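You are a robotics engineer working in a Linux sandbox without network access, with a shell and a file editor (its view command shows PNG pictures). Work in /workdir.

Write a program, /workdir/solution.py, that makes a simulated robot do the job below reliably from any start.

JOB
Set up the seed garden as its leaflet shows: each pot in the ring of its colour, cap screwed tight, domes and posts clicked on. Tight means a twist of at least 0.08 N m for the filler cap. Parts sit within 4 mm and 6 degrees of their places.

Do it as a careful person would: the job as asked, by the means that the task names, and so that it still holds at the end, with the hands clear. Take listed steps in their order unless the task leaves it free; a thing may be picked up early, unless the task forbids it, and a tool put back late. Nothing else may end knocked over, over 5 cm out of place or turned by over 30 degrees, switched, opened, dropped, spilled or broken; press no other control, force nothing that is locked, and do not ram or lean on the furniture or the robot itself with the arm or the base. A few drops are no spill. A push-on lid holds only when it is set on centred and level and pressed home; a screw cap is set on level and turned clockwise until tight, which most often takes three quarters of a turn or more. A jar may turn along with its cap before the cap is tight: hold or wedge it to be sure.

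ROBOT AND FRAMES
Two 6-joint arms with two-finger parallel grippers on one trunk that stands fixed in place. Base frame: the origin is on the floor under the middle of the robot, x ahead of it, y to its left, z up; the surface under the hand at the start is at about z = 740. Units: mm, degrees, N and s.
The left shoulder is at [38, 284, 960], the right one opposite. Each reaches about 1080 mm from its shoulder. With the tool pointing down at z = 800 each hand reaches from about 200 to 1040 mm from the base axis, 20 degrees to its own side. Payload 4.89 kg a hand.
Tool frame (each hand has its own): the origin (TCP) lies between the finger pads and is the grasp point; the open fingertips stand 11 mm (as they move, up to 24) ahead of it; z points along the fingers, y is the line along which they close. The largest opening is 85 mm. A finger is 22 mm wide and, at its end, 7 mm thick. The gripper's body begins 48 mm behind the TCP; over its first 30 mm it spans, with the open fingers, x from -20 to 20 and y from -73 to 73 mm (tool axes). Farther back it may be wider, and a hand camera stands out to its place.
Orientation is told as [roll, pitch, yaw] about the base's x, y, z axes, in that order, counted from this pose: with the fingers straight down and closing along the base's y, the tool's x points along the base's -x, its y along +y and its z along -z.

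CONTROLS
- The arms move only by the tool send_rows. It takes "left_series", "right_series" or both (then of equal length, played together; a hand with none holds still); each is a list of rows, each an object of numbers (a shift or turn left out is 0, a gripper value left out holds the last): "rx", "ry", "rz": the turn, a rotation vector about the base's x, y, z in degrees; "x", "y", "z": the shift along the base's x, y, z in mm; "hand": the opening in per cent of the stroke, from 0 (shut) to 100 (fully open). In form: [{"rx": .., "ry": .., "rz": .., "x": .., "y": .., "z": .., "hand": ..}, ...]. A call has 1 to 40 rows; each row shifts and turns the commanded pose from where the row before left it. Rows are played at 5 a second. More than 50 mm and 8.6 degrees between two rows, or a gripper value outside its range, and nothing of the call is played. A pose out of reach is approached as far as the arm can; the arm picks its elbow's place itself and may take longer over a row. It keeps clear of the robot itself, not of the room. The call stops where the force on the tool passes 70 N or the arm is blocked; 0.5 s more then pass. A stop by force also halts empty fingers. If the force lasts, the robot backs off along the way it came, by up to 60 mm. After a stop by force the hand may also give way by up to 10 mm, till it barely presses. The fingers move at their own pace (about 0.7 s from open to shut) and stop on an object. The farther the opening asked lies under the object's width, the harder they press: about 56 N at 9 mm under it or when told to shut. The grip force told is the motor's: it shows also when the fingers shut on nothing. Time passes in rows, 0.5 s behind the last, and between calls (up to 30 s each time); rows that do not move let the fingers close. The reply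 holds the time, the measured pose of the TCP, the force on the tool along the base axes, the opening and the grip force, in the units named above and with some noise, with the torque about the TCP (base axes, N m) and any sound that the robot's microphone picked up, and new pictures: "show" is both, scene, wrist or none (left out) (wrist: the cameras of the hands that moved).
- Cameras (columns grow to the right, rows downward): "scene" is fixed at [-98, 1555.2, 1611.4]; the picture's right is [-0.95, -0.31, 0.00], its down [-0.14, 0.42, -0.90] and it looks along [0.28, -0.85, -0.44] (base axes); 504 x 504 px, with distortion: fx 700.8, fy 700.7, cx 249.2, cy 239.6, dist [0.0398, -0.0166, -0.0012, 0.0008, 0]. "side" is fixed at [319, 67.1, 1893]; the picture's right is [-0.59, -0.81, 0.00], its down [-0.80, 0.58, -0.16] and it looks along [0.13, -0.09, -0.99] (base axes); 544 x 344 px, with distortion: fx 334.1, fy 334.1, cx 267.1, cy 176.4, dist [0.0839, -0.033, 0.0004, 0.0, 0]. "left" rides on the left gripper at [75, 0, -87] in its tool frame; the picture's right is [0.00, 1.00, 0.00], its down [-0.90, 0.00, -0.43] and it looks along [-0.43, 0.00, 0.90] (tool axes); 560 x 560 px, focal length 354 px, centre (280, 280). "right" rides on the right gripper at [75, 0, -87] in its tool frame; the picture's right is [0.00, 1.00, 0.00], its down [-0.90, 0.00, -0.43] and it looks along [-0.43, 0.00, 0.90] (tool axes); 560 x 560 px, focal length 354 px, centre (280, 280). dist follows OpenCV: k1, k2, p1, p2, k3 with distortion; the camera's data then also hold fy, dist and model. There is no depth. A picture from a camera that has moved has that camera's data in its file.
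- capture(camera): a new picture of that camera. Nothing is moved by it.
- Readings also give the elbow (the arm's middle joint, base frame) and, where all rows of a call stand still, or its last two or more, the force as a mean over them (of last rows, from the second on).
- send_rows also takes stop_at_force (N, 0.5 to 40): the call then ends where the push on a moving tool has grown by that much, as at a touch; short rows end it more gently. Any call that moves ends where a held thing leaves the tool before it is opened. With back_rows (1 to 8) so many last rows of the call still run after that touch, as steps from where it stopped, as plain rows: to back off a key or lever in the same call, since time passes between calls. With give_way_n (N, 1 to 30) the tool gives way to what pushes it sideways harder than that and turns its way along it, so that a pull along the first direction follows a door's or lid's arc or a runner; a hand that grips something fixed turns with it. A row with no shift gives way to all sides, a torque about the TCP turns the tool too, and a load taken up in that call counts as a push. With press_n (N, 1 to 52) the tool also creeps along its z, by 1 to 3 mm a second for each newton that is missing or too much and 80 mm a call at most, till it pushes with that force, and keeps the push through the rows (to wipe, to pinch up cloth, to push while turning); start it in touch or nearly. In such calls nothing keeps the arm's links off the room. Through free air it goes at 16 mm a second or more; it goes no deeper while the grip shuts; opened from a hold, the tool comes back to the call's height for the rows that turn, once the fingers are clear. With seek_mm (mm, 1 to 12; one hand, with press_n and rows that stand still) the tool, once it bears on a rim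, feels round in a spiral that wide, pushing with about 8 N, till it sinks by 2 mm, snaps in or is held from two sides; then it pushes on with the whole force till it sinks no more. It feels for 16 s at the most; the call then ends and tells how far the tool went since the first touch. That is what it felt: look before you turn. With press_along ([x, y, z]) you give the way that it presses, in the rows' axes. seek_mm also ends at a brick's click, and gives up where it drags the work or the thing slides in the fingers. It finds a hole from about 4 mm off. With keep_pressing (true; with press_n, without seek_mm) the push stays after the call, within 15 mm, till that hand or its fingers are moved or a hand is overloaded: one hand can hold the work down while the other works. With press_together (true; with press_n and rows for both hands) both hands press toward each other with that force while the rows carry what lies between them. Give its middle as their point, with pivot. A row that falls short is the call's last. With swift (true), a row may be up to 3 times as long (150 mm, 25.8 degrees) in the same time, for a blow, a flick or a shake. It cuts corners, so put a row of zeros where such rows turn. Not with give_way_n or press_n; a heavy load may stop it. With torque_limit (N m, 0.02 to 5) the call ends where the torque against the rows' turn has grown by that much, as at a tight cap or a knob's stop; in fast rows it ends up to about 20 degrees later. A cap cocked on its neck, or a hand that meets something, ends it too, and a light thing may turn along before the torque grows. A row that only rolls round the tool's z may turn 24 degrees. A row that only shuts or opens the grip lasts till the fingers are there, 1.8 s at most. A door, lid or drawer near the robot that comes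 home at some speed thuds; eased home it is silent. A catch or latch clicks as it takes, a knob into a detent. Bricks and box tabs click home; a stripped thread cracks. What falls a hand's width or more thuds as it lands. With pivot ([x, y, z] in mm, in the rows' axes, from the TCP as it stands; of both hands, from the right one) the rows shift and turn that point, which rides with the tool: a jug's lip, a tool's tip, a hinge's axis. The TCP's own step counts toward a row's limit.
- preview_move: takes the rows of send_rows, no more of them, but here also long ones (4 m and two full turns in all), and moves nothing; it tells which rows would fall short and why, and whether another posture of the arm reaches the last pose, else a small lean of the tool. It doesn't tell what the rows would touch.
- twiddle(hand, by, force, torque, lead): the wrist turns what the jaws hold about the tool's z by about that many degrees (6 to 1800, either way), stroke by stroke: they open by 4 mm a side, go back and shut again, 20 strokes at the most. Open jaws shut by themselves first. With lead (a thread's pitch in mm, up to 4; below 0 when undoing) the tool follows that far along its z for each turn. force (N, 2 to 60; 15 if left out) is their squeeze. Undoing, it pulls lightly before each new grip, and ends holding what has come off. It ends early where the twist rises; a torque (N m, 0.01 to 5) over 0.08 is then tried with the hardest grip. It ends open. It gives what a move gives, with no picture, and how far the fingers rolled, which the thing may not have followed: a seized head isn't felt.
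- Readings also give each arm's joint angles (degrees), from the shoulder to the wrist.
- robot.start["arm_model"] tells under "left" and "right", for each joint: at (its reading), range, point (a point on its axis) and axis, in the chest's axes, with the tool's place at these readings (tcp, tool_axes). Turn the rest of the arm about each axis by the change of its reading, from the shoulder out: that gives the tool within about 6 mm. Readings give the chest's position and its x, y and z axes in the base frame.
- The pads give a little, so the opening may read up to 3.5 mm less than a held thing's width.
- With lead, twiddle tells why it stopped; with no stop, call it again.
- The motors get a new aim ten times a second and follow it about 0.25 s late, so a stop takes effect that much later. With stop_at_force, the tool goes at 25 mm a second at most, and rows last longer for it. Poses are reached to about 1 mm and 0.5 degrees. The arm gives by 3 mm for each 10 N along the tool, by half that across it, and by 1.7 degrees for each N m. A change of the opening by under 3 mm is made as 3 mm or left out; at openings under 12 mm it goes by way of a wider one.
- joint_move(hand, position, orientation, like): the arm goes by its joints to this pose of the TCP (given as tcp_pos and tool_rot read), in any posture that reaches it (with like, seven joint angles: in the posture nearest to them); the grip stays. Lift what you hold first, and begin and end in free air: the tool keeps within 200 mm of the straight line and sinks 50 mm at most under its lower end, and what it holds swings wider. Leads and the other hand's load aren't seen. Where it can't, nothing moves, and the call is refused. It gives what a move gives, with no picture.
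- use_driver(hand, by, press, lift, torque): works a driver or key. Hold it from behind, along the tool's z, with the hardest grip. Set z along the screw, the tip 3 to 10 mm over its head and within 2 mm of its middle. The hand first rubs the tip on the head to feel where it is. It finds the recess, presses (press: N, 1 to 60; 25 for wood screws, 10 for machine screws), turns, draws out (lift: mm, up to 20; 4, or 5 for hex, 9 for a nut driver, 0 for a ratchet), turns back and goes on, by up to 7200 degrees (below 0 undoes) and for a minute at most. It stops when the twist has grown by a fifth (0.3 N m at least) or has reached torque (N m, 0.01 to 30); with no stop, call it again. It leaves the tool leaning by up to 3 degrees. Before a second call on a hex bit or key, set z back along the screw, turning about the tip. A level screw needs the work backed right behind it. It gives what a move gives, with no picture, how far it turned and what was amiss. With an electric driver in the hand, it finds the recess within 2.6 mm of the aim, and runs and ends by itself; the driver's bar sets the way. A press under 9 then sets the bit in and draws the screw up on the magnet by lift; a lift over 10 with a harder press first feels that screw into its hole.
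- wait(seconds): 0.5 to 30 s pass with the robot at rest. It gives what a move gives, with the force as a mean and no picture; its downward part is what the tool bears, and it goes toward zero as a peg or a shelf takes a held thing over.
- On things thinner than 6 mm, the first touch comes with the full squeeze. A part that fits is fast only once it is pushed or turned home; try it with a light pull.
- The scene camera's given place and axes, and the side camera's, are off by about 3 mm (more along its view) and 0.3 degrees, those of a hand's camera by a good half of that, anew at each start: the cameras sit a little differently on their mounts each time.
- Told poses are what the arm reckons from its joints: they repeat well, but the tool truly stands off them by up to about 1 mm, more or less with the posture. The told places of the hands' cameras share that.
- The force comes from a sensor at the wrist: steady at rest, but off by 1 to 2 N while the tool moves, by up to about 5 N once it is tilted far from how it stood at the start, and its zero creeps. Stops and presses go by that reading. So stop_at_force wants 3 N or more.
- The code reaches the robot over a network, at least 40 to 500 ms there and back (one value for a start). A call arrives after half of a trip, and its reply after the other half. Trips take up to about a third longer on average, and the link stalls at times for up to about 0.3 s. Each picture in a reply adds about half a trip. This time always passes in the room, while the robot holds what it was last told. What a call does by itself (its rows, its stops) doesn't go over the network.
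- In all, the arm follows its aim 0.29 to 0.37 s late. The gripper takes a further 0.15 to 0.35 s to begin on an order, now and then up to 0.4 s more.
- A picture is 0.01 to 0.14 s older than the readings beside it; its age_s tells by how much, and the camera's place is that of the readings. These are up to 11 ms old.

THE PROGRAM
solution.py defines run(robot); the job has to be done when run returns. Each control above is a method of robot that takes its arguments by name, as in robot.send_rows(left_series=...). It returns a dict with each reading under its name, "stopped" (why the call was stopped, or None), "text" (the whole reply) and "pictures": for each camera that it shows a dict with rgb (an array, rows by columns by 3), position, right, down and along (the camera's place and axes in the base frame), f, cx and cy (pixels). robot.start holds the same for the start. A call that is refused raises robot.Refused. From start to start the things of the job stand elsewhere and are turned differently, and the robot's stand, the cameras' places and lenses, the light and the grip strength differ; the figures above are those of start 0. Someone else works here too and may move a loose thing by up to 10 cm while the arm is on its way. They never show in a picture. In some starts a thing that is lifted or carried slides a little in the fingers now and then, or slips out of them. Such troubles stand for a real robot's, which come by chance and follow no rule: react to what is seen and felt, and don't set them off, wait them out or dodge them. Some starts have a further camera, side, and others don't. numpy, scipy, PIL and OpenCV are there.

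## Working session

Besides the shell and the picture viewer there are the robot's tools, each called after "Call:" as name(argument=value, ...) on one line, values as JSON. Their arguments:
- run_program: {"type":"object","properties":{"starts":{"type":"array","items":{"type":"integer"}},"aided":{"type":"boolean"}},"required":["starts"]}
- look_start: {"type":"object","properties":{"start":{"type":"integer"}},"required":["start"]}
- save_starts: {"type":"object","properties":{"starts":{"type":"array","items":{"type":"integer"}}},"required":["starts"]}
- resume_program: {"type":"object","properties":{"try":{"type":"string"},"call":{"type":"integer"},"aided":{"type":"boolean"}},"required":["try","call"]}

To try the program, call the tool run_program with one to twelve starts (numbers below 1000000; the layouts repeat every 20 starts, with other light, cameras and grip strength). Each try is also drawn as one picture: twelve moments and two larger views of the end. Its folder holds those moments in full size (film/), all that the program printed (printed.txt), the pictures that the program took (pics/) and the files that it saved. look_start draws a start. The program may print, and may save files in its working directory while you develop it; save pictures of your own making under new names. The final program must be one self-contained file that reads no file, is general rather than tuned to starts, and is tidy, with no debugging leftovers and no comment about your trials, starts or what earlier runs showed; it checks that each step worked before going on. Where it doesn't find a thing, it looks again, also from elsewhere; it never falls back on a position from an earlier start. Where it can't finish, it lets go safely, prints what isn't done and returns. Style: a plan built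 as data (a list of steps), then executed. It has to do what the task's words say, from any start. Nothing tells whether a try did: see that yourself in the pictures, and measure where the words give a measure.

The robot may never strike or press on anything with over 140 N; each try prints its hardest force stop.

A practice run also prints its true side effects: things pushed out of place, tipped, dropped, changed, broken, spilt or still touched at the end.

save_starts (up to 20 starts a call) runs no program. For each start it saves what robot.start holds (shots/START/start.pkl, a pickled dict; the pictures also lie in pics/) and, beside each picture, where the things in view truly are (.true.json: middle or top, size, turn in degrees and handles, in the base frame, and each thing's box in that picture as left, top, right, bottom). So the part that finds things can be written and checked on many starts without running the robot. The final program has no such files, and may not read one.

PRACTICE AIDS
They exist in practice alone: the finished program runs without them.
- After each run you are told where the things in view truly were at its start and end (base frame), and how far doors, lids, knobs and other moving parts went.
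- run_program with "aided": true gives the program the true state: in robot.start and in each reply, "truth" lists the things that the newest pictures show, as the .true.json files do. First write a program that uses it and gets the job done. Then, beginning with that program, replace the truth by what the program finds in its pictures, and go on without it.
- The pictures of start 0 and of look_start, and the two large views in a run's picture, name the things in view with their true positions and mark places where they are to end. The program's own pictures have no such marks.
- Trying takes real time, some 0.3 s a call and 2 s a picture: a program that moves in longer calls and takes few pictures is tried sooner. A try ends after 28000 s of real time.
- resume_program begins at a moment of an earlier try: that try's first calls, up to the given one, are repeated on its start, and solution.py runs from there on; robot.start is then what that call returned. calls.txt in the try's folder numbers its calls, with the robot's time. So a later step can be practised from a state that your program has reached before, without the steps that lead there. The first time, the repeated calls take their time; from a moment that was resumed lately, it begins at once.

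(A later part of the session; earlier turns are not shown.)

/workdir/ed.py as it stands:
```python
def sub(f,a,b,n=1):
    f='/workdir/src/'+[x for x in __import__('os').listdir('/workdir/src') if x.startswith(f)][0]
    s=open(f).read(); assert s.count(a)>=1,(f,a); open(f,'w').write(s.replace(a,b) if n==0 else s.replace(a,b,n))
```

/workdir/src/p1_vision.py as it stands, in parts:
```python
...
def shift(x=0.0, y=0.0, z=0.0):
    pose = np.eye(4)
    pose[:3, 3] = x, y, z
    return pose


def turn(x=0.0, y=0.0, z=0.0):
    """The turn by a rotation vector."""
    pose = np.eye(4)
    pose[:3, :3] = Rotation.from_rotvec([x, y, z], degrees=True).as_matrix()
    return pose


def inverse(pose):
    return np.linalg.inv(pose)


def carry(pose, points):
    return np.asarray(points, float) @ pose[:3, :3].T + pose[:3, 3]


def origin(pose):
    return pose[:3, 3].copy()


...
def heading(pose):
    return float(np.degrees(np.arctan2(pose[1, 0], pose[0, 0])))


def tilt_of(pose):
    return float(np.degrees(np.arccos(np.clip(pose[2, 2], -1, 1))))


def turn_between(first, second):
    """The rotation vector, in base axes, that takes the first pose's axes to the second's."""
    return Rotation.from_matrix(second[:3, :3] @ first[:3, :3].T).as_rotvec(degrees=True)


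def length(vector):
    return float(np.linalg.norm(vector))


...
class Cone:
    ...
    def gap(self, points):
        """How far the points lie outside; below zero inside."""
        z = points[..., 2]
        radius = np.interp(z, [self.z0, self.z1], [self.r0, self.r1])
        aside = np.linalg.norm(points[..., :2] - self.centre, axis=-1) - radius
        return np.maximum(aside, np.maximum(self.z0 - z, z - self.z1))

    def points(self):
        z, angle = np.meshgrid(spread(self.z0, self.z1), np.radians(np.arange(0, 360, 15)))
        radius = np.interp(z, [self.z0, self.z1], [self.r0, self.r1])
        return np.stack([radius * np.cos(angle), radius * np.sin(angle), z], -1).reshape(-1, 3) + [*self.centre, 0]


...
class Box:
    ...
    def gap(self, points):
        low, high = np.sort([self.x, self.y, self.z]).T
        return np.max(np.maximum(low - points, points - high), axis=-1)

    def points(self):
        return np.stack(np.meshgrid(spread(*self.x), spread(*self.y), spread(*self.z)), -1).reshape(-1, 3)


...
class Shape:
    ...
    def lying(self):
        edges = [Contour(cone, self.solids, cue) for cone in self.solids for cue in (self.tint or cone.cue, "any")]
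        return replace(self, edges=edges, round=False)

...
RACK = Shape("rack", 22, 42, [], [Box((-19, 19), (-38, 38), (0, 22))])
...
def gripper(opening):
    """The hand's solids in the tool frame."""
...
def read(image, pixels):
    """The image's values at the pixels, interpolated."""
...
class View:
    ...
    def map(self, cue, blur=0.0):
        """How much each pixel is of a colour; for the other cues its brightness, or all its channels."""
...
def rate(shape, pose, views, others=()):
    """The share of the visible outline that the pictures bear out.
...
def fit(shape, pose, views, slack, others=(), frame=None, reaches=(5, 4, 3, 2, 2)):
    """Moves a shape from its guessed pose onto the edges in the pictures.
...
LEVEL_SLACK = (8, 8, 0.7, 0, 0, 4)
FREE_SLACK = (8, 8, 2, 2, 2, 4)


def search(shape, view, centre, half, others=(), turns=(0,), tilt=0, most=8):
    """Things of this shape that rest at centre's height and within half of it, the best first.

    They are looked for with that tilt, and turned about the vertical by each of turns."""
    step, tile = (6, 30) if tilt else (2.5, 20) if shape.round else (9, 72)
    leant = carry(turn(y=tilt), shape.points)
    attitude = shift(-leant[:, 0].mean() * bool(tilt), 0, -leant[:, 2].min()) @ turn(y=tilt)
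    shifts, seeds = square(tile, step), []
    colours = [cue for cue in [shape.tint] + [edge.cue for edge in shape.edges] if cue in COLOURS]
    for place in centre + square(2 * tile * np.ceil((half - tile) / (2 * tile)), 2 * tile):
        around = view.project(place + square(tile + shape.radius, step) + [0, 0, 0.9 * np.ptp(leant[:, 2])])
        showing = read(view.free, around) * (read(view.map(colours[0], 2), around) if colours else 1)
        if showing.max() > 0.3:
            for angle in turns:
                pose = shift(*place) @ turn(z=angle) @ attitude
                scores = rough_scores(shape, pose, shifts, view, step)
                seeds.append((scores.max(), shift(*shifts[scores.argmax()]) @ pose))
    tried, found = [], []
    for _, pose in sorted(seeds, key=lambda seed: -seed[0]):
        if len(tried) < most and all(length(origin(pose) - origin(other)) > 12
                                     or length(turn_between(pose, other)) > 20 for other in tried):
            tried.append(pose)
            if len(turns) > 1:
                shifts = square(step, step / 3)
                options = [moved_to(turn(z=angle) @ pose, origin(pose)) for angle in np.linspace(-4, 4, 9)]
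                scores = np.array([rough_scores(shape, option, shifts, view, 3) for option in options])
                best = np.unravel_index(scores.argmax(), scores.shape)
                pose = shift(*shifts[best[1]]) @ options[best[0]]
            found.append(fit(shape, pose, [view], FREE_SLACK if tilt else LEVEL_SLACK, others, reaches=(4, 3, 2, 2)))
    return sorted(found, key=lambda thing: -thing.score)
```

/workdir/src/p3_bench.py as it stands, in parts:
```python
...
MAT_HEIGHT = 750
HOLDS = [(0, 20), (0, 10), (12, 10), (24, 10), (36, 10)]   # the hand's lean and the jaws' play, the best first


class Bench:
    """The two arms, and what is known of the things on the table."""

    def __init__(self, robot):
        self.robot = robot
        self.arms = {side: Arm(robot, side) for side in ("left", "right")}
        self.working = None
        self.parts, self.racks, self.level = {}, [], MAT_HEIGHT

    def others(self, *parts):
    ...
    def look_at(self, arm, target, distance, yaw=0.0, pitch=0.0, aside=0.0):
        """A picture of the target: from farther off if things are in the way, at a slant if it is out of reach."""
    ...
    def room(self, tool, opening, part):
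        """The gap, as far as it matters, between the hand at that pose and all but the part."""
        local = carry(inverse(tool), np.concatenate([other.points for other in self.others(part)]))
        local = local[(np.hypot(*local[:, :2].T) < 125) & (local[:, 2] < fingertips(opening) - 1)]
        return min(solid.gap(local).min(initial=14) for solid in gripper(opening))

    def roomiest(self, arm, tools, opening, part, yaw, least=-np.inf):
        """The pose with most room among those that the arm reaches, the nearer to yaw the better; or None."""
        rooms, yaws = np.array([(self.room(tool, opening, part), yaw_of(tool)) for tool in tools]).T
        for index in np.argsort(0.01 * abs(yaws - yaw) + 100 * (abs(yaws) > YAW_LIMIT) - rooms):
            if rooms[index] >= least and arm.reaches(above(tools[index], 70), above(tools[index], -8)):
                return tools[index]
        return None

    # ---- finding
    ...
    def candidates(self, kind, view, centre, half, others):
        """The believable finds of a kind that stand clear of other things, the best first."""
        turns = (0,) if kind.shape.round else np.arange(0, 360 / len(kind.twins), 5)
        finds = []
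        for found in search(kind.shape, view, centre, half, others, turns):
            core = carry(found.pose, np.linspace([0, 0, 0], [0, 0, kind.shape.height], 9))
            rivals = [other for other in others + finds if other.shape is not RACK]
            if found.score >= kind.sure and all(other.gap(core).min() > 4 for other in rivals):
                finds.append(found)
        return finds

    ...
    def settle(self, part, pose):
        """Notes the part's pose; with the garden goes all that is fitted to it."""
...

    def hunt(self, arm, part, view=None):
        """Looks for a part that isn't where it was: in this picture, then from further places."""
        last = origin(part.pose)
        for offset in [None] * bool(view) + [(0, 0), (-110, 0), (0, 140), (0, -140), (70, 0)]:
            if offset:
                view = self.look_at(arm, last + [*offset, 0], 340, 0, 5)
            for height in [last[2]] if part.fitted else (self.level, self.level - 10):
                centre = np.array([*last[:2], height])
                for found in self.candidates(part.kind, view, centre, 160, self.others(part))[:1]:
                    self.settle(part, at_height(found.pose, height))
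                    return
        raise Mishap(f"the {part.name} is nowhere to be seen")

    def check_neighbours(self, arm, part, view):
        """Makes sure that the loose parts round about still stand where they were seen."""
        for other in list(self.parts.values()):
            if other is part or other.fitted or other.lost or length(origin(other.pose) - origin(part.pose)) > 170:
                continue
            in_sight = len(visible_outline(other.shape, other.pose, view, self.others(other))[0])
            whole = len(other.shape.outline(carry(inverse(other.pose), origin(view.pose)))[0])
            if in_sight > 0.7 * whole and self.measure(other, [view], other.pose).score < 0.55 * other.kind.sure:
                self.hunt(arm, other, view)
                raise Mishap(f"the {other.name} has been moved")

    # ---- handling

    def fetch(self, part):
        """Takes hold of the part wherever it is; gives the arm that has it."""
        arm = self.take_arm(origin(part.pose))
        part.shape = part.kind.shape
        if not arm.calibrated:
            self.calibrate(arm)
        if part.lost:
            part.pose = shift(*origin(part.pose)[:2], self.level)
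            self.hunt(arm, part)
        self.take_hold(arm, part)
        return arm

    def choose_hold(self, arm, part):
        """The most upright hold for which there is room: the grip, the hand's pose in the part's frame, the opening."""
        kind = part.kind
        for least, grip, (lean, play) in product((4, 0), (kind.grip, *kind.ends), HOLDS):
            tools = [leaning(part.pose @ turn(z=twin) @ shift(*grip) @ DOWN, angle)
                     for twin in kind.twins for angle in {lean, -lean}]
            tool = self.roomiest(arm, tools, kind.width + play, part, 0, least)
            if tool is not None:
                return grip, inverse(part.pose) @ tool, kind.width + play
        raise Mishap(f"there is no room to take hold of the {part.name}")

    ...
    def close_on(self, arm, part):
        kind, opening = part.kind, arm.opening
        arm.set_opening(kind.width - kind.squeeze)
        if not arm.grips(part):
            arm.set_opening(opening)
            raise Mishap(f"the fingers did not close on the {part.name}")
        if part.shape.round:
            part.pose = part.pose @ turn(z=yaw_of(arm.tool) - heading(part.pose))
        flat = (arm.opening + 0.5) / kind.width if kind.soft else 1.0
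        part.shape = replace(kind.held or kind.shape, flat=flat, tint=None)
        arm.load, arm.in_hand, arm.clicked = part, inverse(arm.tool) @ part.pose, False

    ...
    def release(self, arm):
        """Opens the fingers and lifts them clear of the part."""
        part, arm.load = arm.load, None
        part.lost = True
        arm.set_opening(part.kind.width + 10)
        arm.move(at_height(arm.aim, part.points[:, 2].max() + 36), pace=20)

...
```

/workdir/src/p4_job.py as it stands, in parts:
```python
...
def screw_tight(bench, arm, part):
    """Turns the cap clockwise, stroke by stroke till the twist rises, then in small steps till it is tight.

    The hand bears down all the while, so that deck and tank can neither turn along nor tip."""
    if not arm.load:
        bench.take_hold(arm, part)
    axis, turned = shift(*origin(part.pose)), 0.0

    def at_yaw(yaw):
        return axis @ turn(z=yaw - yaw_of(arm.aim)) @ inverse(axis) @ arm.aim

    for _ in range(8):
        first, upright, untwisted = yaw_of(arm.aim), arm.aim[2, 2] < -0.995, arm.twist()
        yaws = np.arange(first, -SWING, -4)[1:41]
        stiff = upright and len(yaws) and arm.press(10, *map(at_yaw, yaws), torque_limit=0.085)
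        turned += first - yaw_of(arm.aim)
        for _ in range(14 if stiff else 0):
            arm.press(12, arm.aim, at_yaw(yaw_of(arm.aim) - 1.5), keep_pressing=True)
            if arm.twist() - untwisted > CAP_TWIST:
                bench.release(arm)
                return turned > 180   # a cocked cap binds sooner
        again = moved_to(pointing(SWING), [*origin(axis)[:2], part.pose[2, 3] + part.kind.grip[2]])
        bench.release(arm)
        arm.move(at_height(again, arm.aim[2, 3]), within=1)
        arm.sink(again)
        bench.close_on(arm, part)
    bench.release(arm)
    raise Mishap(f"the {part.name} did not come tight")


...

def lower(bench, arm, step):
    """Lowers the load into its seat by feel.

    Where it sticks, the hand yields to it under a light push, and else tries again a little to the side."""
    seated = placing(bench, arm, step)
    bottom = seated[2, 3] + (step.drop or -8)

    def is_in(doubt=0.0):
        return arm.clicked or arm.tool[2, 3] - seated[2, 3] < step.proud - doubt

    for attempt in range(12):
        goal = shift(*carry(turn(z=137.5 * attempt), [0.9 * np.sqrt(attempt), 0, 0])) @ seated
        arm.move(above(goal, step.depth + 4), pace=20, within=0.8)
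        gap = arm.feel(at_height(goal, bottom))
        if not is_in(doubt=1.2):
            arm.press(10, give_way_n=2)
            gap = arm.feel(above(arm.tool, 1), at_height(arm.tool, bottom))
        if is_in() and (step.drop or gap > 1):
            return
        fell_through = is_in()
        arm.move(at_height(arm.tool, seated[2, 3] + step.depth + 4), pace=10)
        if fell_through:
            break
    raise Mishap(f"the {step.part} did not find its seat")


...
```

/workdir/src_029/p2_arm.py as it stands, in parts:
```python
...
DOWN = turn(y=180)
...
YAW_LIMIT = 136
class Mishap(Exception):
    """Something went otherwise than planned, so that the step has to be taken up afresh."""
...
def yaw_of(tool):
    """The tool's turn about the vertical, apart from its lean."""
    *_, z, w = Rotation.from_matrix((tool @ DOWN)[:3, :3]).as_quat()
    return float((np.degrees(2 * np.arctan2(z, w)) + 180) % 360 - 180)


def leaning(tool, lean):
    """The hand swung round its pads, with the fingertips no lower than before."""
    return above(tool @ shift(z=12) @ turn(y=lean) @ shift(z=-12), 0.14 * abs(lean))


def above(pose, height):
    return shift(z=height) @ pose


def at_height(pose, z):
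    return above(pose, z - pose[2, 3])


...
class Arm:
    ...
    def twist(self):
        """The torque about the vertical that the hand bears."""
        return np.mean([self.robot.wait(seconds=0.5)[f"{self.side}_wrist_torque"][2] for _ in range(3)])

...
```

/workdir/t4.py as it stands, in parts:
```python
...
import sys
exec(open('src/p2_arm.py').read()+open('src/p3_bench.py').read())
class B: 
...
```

View /workdir/t1.png

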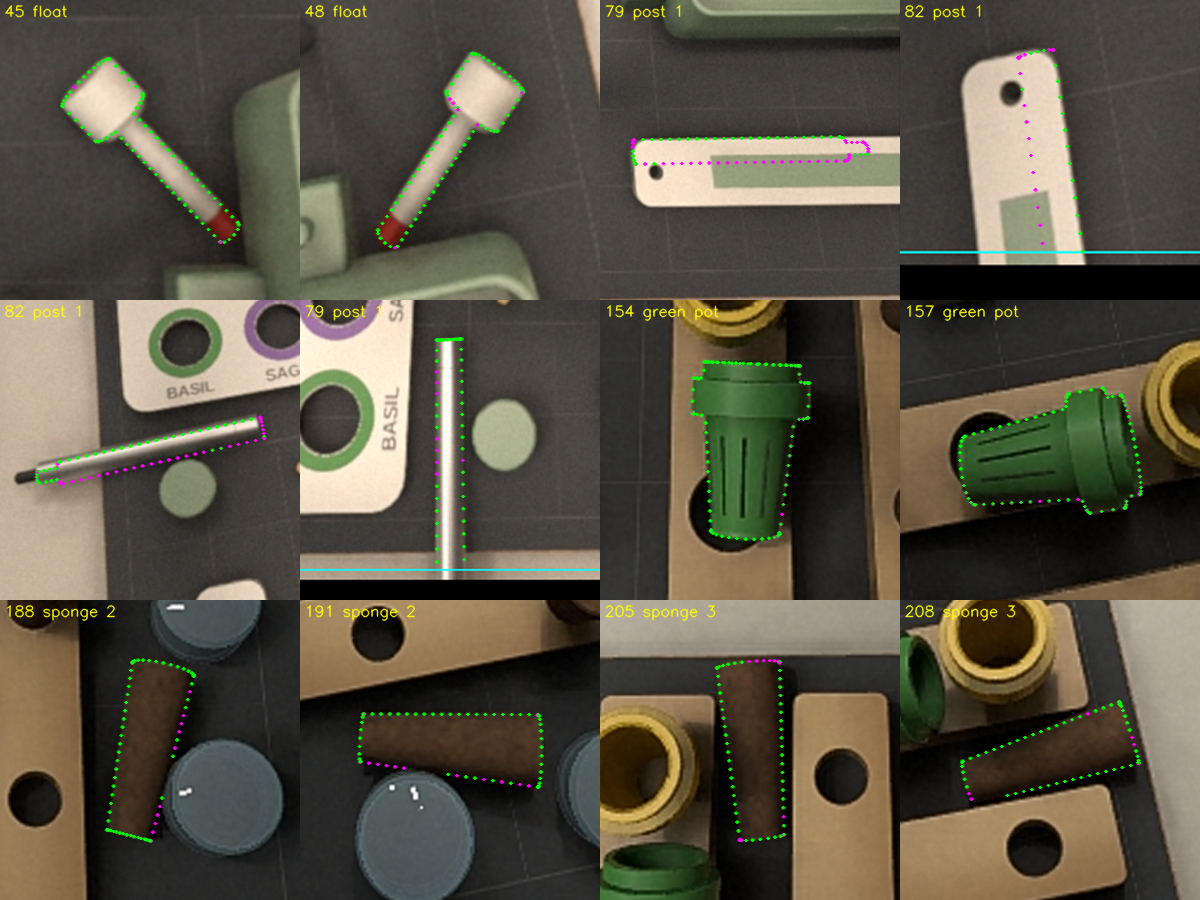

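```bash
cd /workdir && cat > /tmp/e.py <<'EOF'
from ed import sub
# ---- vision
sub('p1','''def search(shape, view, centre, half, others=(), turns=(0,), tilt=0, most=8):
    """Things of this shape that rest at centre's height and within half of it, the best first.
''','''def stands_clear(shape, pose, others, margin):
    core = carry(pose, np.linspace([0, 0, 0], [0, 0, shape.height], 9))
    return all(other.gap(core).min() > margin for other in others if other.shape is not RACK)


def search(shape, view, centre, half, others, turns=(0,), tilt=0):
    """Things of this shape that rest at centre's height and within half of it, the best first.
''')
sub('p1','''        if len(tried) < most and all(length(origin(pose) - origin(other)) > 12
                                     or length(turn_between(pose, other)) > 20 for other in tried):
''','''        if len(tried) == 8:
            break
        if stands_clear(shape, pose, others, 0) and all(
                length(origin(pose) - origin(other)) > 12 or length(turn_between(pose, other)) > 20 for other in tried):
''')
sub('p1','FREE_SLACK = (8, 8, 2, 2, 2, 4)','FREE_SLACK = (8, 8, 2, 3, 3, 4)')
# ---- bench
sub('p3','''            core = carry(found.pose, np.linspace([0, 0, 0], [0, 0, kind.shape.height], 9))
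            rivals = [other for other in others + finds if other.shape is not RACK]
            if found.score >= kind.sure and all(other.gap(core).min() > 4 for other in rivals):
''','''            if found.score >= kind.sure and stands_clear(kind.shape, found.pose, others + finds, 4):
''')
s=open('src/p3_bench.py').read()
i=s.index('    def hunt('); j=s.index('    def check_neighbours')
s=s[:i]+'''    def hunt(self, arm, part, view=None):
        """Looks for a part that isn't where it was: in this picture, then from further places."""
        last, others = origin(part.pose), self.others(part)
        heights = [last[2]] if part.fitted else (self.level, self.level - 10)
        for offset in [None] * bool(view) + [(0, 0), (-110, 0), (0, 140), (0, -140), (70, 0)]:
            if offset:
                view = self.look_at(arm, last + [*offset, 0], 340, 0, 5)
            finds = [replace(found, pose=at_height(found.pose, height)) for height in heights
                     for found in self.candidates(part.kind, view, np.r_[last[:2], height], 160, others)[:1]]
            if part.kind.shape.round and not any(found.score > 0.8 for found in finds):
                finds = self.tumbled(arm, part, view, np.r_[last[:2] + offset, self.level], finds) if offset else []
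            if finds:
                part.shape = finds[0].shape
                self.settle(part, finds[0].pose)
                return
        raise Mishap(f"the {part.name} is nowhere to be seen")

    def tumbled(self, arm, part, view, centre, upright):
        """Weighs doubtful finds of an upright part against its leaning or lying, with a second look from the side."""
        shape, others = part.kind.shape, [other for other in self.others(part) if other.shape is not RACK]
        ways = [(shape.lying(), shape.resting_tilt, 0, 6)]
        if part.kind.racked:
            ways += [(shape.lying(), shape.resting_tilt, RACK.height - 4, 6), (shape, 20, 0, 20)]
        fallen = [found for look, tilt, height, step in ways
                  for found in search(look, view, centre + [0, 0, height], 110, others, range(0, 360, step), tilt)[:3]]
        if not upright + fallen:
            return []
        best = max(upright + fallen, key=lambda found: found.score)
        views = [view, self.look_at(arm, carry(best.pose, [0, 0, shape.height / 2]), 280, 90, -25)]
        finds = [fit(found.shape, found.pose, views, LEVEL_SLACK if found in upright else FREE_SLACK, others,
                     reaches=(6, 5, 3, 2, 2)) for found in upright + fallen]
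        finds = [found for found in finds if stands_clear(shape, found.pose, others, 2)
                 and min(rate(found.shape, found.pose, [seen], others) for seen in views) > 0.5]
        return sorted(finds, key=lambda found: 0.05 * (tilt_of(found.pose) > 1) - found.score)

'''+s[j:]
open('src/p3_bench.py','w').write(s)
sub('p3','''        part.shape = part.kind.shape
        if not arm.calibrated:''','''        if not arm.calibrated:''')
sub('p3','''HOLDS = [(0, 20), (0, 10), (12, 10), (24, 10), (36, 10)]   # the hand's lean and the jaws' play, the best first''',
 '''HOLDS = [(0, 20), *[(lean, 10) for lean in range(0, 61, 12)]]   # the hand's lean to the part, and the jaws' play''')
sub('p3','''            tools = [leaning(part.pose @ turn(z=twin) @ shift(*grip) @ DOWN, angle)
                     for twin in kind.twins for angle in {lean, -lean}]
            tool = self.roomiest(arm, tools, kind.width + play, part, 0, least)
''','''            tool = self.roomiest(arm, list(holds(part, grip, lean)), kind.width + play, part, 0, least)
''')
sub('p3','''class Bench:
''','''def holds(part, grip, lean):
    """The hand's poses for that grip and lean, if need be raised clear of what the part rests on."""
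    hand = np.concatenate([solid.points() for solid in gripper(part.kind.width)])
    for twin, angle in product(part.kind.twins, {lean, -lean}):
        tool = part.pose @ leaning(turn(z=twin) @ shift(*grip) @ DOWN, angle)
        rise = max(part.points[:, 2].min() + 1.5 - carry(tool, hand)[:, 2].min(), 0)
        if tilt_of(tool @ DOWN) < 52 and (not rise or rise < 12 and abs(tool[2, 1]) < 0.1):
            yield above(tool, rise)


class Bench:
''')
sub('p3','''        rooms, yaws = np.array([(self.room(tool, opening, part), yaw_of(tool)) for tool in tools]).T
        for index in np.argsort(0.01 * abs(yaws - yaw) + 100 * (abs(yaws) > YAW_LIMIT) - rooms):
            if rooms[index] >= least and arm.reaches(above(tools[index], 70), above(tools[index], -8)):
                return tools[index]
        return None
''','''        rooms, yaws = np.array([self.room(tool, opening, part) for tool in tools]), np.array([*map(yaw_of, tools)])
        for index in np.argsort(0.01 * abs(yaws - yaw) + 100 * (abs(yaws) > YAW_LIMIT) - rooms):
            if rooms[index] >= least and arm.reaches(above(tools[index], 70), above(tools[index], -8)):
                return tools[index]
        return None
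''')
sub('p3','''        if part.shape.round:
            part.pose = part.pose @ turn(z=yaw_of(arm.tool) - heading(part.pose))
''','''        if kind.shape.round:
            part.pose = part.pose @ turn(z=heading(inverse(part.pose) @ arm.tool @ turn(z=90)) - 90)
''')
# ---- job
sub('p4','''        first, upright, untwisted = yaw_of(arm.aim), arm.aim[2, 2] < -0.995, arm.twist()''','''        first, untwisted = yaw_of(arm.aim), arm.twist()''')
sub('p4','stiff = upright and len(yaws) and','stiff = len(yaws) and')
sub('p4','''        lower(bench, arm, step)
    if step.finish''','''        lower(bench, arm, step)
        if tilt_of(arm.tool @ DOWN) > 6:
            bench.release(arm)
    if step.finish''')
EOF
PYTHONPATH=. python3 /tmp/e.py
python3 - <<'EOF'
exec(open('/workdir/src/p1_vision.py').read()+open('/workdir/src/p2_arm.py').read())
P=shift(1,2,3)@turn(z=37)@turn(y=20)
for tw,ln in ((0,0),(50,30),(200,-48)):
    T=P@leaning(turn(z=tw)@shift(z=60)@DOWN,ln)
    Q=P@turn(z=heading(inverse(P)@T@turn(z=90))-90); print(Q[:3,1].round(3),T[:3,1].round(3))
EOF
```

```text
[-0.602  0.799  0.   ] [-0.602  0.799  0.   ]
[-0.962  0.08   0.262] [-0.962  0.08   0.262]
[ 0.822 -0.557 -0.117] [ 0.822 -0.557 -0.117]
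```

```bash
cd /workdir && ls && wc -l src/*.py && cat build.py && cat src/hooks.py
```

```text
build.py
cs.py
dev.py
domes.py
ed.py
ends.py
ev.py
grid.py
lg.sh
m0.py
m1.py
m2.py
m3.py
m4.py
pics
prof.py
rescore.py
runs
shots
show.py
side.py
solution.py
src
src_025
src_029
start0
stats.py
t.png
t1.png
t1.py
t2.png
t2.py
t3.py
t4.py
t5.py
t6.py
t7.py
tools_list.py
up.py
v
x_drop.py
x_side.py
  127 src/hooks.py
  634 src/p1_vision.py
  163 src/p2_arm.py
  385 src/p3_bench.py
  222 src/p4_job.py
 1531 total
"""build.py final | dev [last=N] [resume=runs/X:step]"""
import sys,base64,pickle,glob
src=''.join(open(f).read() for f in sorted(glob.glob('/workdir/src/p[0-9]_*.py')))
o=dict(a.split('=') for a in sys.argv[2:])
if sys.argv[1]!='final':
    res=''
    if 'resume' in o:
        d,i=o['resume'].split(':'); b=open(f'{d}/state{i}.pkl','rb').read(); res=base64.b64encode(b).decode(); print('resume at call',pickle.loads(b)['n'])
    src+=f"\n_RESUME={res!r}\n_LAST={o.get('last',99)}\n_SNAP={o.get('snap',1)}\n_FIRST={o.get('first')}\n_AT={o.get('at',0)}\n"+open('/workdir/src/hooks.py').read()
    if 'extra' in o: src+=open(o['extra']).read()
open('/workdir/solution.py','w').write(src); compile(src,'s','exec')


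# ============================================================ DEV HOOKS (not in the final program)
import pickle as _pk, time as _tm, base64 as _b64, traceback as _tb, re as _re
_LOG = open("log.txt", "w"); _S = {"n": 0, "views": [], "fits": [], "depth": 0, "t0": _tm.time(), "truth": {}, "step": -1}
def _log(*a): print(*a, file=_LOG, flush=True)
def _f(v, d=1): return "[" + " ".join(f"{x:.{d}f}" for x in v) + "]"
def lean(T): return float(np.degrees(np.arccos(np.clip(T[2, 2], -1, 1))))
def _p(T): return f"{_f(origin(T))} h{heading(T):.1f} l{lean(T):.1f}"
_KNOWN = _re.compile(r"^(time_s|left_|right_|chest|picture|left joints allow|right joints allow)")
class _Robot:
    def __init__(s, r): s.r = r; s.start = r.start; s.Refused = r.Refused
    def __getattr__(s, name):
        fn = getattr(s.r, name)
        def call(**k):
            try: r = fn(**k)
            except Exception as e: _log("   !!", name, repr(e)[:300]); raise
            _S["n"] += 1
            if r.get("truth"): _S["last_truth"] = r["truth"]
            if name == "capture": return r
            if name == "preview_move":
                if "short" in r["text"]: _log("     preview", r["text"][:110])
                return r
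            side = k.get("hand") or ("left" if "left_series" in k else "right" if "right_series" in k else _S.get("side", "left")); _S["side"] = side
            rows = k.get(side + "_series", []); opts = {a: b for a, b in k.items() if "series" not in a and a != "hand"}
            if side + "_tcp_pos" not in r: _log(f"  #{_S['n']} {name} {r['text'][:300]}"); return r
            extra = " | ".join(l for l in r["text"].split("\n") if l.strip() and not _KNOWN.match(l))
            extra = extra.replace("; the commanded pose now lies on the row's line, as far along as the tool got", "").replace("the force on the tool changed by as much as was asked", "TOUCH")
            hand = [round(x["hand"] * .853, 1) for x in rows if "hand" in x][:1]
            _log(f"  #{_S['n']} t{r['time_s']:.0f} {side[0]} {name if name != 'send_rows' else len(rows)} {opts or ''}{hand or ''} -> {_f(r[side+'_tcp_pos'])} {_f(r[side+'_tool_rot'])} "
                 f"F{_f(r.get(side+'_mean force', r[side+'_force']))} T{_f(r[side+'_wrist_torque'],3)} w{r[side+'_grip_width']} g{r[side+'_grasp_force']} {extra}")
            return r
        return call
_SH = {**{k: v for k, v in list(globals().items()) if isinstance(v, Shape)}, **{f"{k}[{c}]": s for k, v in list(globals().items()) if isinstance(v, dict) for c, s in v.items() if isinstance(s, Shape)}}
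def _sn(shape): return next(k for k, v in _SH.items() if v.edges is shape.edges)
_look0 = Arm.look
def _look(self):
    v = _look0(self); v.n = _S["n"]; v.side = self.side
    _S["views"].append(dict(n=v.n, side=self.side, tool=v.reading, w=v.opening, rig=dict(vars(v.rig)), f=v.focal, mid=v.middle,
        parts=[(_sn(p.shape), p.pose.copy(), getattr(p, "name", "")) for p in _S["bench"].others()], load=self.load and self.load.name, truth=_S.get("last_truth"), step=_S["step"]))
    _log(f"  #{v.n} look {self.side}")
    return v
Arm.look = _look
_fit0, _search0, _me0, _ml0 = fit, search, Bench.measure, Bench.measure_load
def _rec(tag, t, pose, views, frame=None, more=""):
    ns = [v.n for v in views]; d = origin(t.pose) - origin(pose)
    if frame is not None: d = d @ frame[:3, :3]
    _log(f"     {tag} {ns} {t.score:.2f} {_p(t.pose)} d{_f(d)} {more}"); _S["fits"].append((ns, _sn(t.shape), t.pose, t.score, dict(vars(views[0].rig))))
def _deep(fn, *a, **k):
    _S["depth"] += 1
    try: return fn(*a, **k)
    finally: _S["depth"] -= 1
def fit(shape, pose, views, slack, others=(), *a, **k):
    t = _fit0(shape, pose, views, slack, others, *a, **k)
    if not _S["depth"]: _rec("fit " + shape.name, t, pose, views)
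    return t
_fr0 = fit_rig
def fit_rig(shape, pose, views, others):
    m0 = views[0].rig.mount; t = _fr0(shape, pose, views, others); m = inverse(m0) @ views[0].rig.mount
    _rec("rig", t, pose, views, more="mount " + _f(origin(m),2) + _f(turn_between(np.eye(4), m),2) + " skew " + _f(turn_between(np.eye(4), views[0].rig.skew),2) + _tr(_S["bench"].parts["deck"], pose=t.pose))
    return t
def _me(self, part, views, pose, *a, **k):
    import sys
    t = _deep(_me0, self, part, views, pose, *a, **k); who = sys._getframe(1).f_code.co_name
    if who != "check_neighbours" or t.score < part.kind.sure: _rec(f"{who} {part.name}", t, pose, views, more=_tr(part, pose=t.pose))
    return t
def _tr(part, frame=None, pose=None):
    """truth minus estimate"""
    T = _S.get("last_truth"); pose = part.pose if pose is None else pose
    if not T: return ""
    key = {"float": "float", "deck": "deck", "tank": "tank", "cap": "cap", "lamp": "bar"}.get(part.name.split()[0], part.name if "pot" in part.name else part.name.split()[0]).replace(" pot", " net pot")
    C = [t for t in T if key in t["name"]]
    if not C: return ""
    h = {"deck": 29, "float": 80, "sponge": 66}.get(key, part.shape.height); c = carry(pose, [0, 0, h / 2]); t = min(C, key=lambda t: length(np.array(t["centre"]) - c)); d = np.array(t["centre"]) - c
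    return f" TRUE{_f(d, 0)} tilt{t['tilt']}"
def _ml(self, arm, view):
    part, before = arm.load, arm.load.pose
    try: _deep(_ml0, self, arm, view)
    finally:
        t = Thing(part.shape, part.pose, rate(part.shape, part.pose, [view])); G = arm.in_hand @ DOWN
        _rec("load " + part.name, t, before, [view], arm.tool, f"in hand {_f(origin(G))} {_f(turn_between(np.eye(4), G))}" + _tr(part, arm.tool))
Bench.measure, Bench.measure_load = _me, _ml
def search(shape, view, centre, *a, **k):
    t0 = _tm.time(); f = _deep(_search0, shape, view, centre, *a, **k)
    if f and f[0].score > 0.45 or _S["step"] >= 0: _log(f"     search {shape.name} #{view.n} z{centre[2]:.0f} {_tm.time()-t0:.1f}s " + "; ".join(f"{t.score:.2f} {_f(origin(t.pose),0)}" for t in f[:5 if _S["step"] < 0 else 2]))
    for t in f[:4]:
        if t.score > 0.4: _S["fits"].append(([view.n], _sn(shape), t.pose, t.score, dict(vars(view.rig))))
    return f
_M0 = Mishap.__init__
def _mi(self, *a): _M0(self, *a); _log("  MISHAP", *a)
Mishap.__init__ = _mi
def _dump(b):
    return dict(parts=[{**vars(p), "shape": _sn(p.shape), "kind": None} for p in b.parts.values()], racks=[r.pose for r in b.racks], level=b.level, working=b.working and b.working.side,
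        arms={s: dict(aim=a.aim, rig=dict(vars(a.rig)), calibrated=a.calibrated) for s, a in b.arms.items()}, n=_S["n"])
_co0, _B0, _sv0, _run0 = carry_out, Bench.__init__, Bench.survey, run
def _Bi(self, robot):
    if _RESUME:
        robot.start = dict(robot.start); robot.start["pictures"] = {s: {"position": [0, 0, 0], "right": [1, 0, 0], "down": [0, 1, 0], "along": [0, 0, 1]} for s in ("left", "right")}
    _B0(self, robot); _S["bench"] = self
Bench.__init__ = _Bi
def _sv(self, *a):
    if not _RESUME or _S.get("resumed"): return _sv0(self, *a)
    st = _pk.loads(_b64.b64decode(_RESUME)); _S["n"] = st["n"]; _S["first"] = _FIRST if _FIRST is not None else st["step"]; _S["resumed"] = True
    for d in st["parts"]:
        p = Part(d["name"], KIT.get(d["name"]) or Kind(LUG, 0.4), d["pose"]); vars(p).update({**d, "kind": p.kind, "shape": _SH[d["shape"]]}); self.parts[p.name] = p
    self.racks = [Thing(RACK, p) for p in st["racks"]]
    self.level = st["level"]; self.working = self.arms.get(st["working"])
    for s, d in st["arms"].items():
        a = self.arms[s]; a.aim, a.calibrated, a.rig = d["aim"], d["calibrated"], Rig(**d["rig"])
        if _AT: a.aim = a.tool; _S["n"] = _AT
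Bench.survey = _sv
class _Stop(BaseException): pass
def carry_out(bench, step):
    i = next(i for i, s in enumerate(PLAN) if s is step)
    if i < _S.get("first", 0): return
    if i != _S["step"]:
        bench.robot.wait(seconds=0.5) if _SNAP else None
        _S["step"] = i; _pk.dump(dict(_dump(bench), step=i), open(f"state{i}.pkl", "wb"))
    if i > _LAST: raise _Stop
    _log(f"== step {i} {step.part} -> {step.onto[0]}  (call {_S['n']}, real {_tm.time()-_S['t0']:.0f}s)")
    return _co0(bench, step)
def run(robot):
    try: _run0(_Robot(robot))
    except _Stop: pass
    except Exception: _log(_tb.format_exc()); print(_tb.format_exc()[-150:])
    finally:
        _log(f"== end real {_tm.time()-_S['t0']:.0f}s"); _pk.dump({k: _S[k] for k in ("views", "fits")}, open("views.pkl", "wb"))
```

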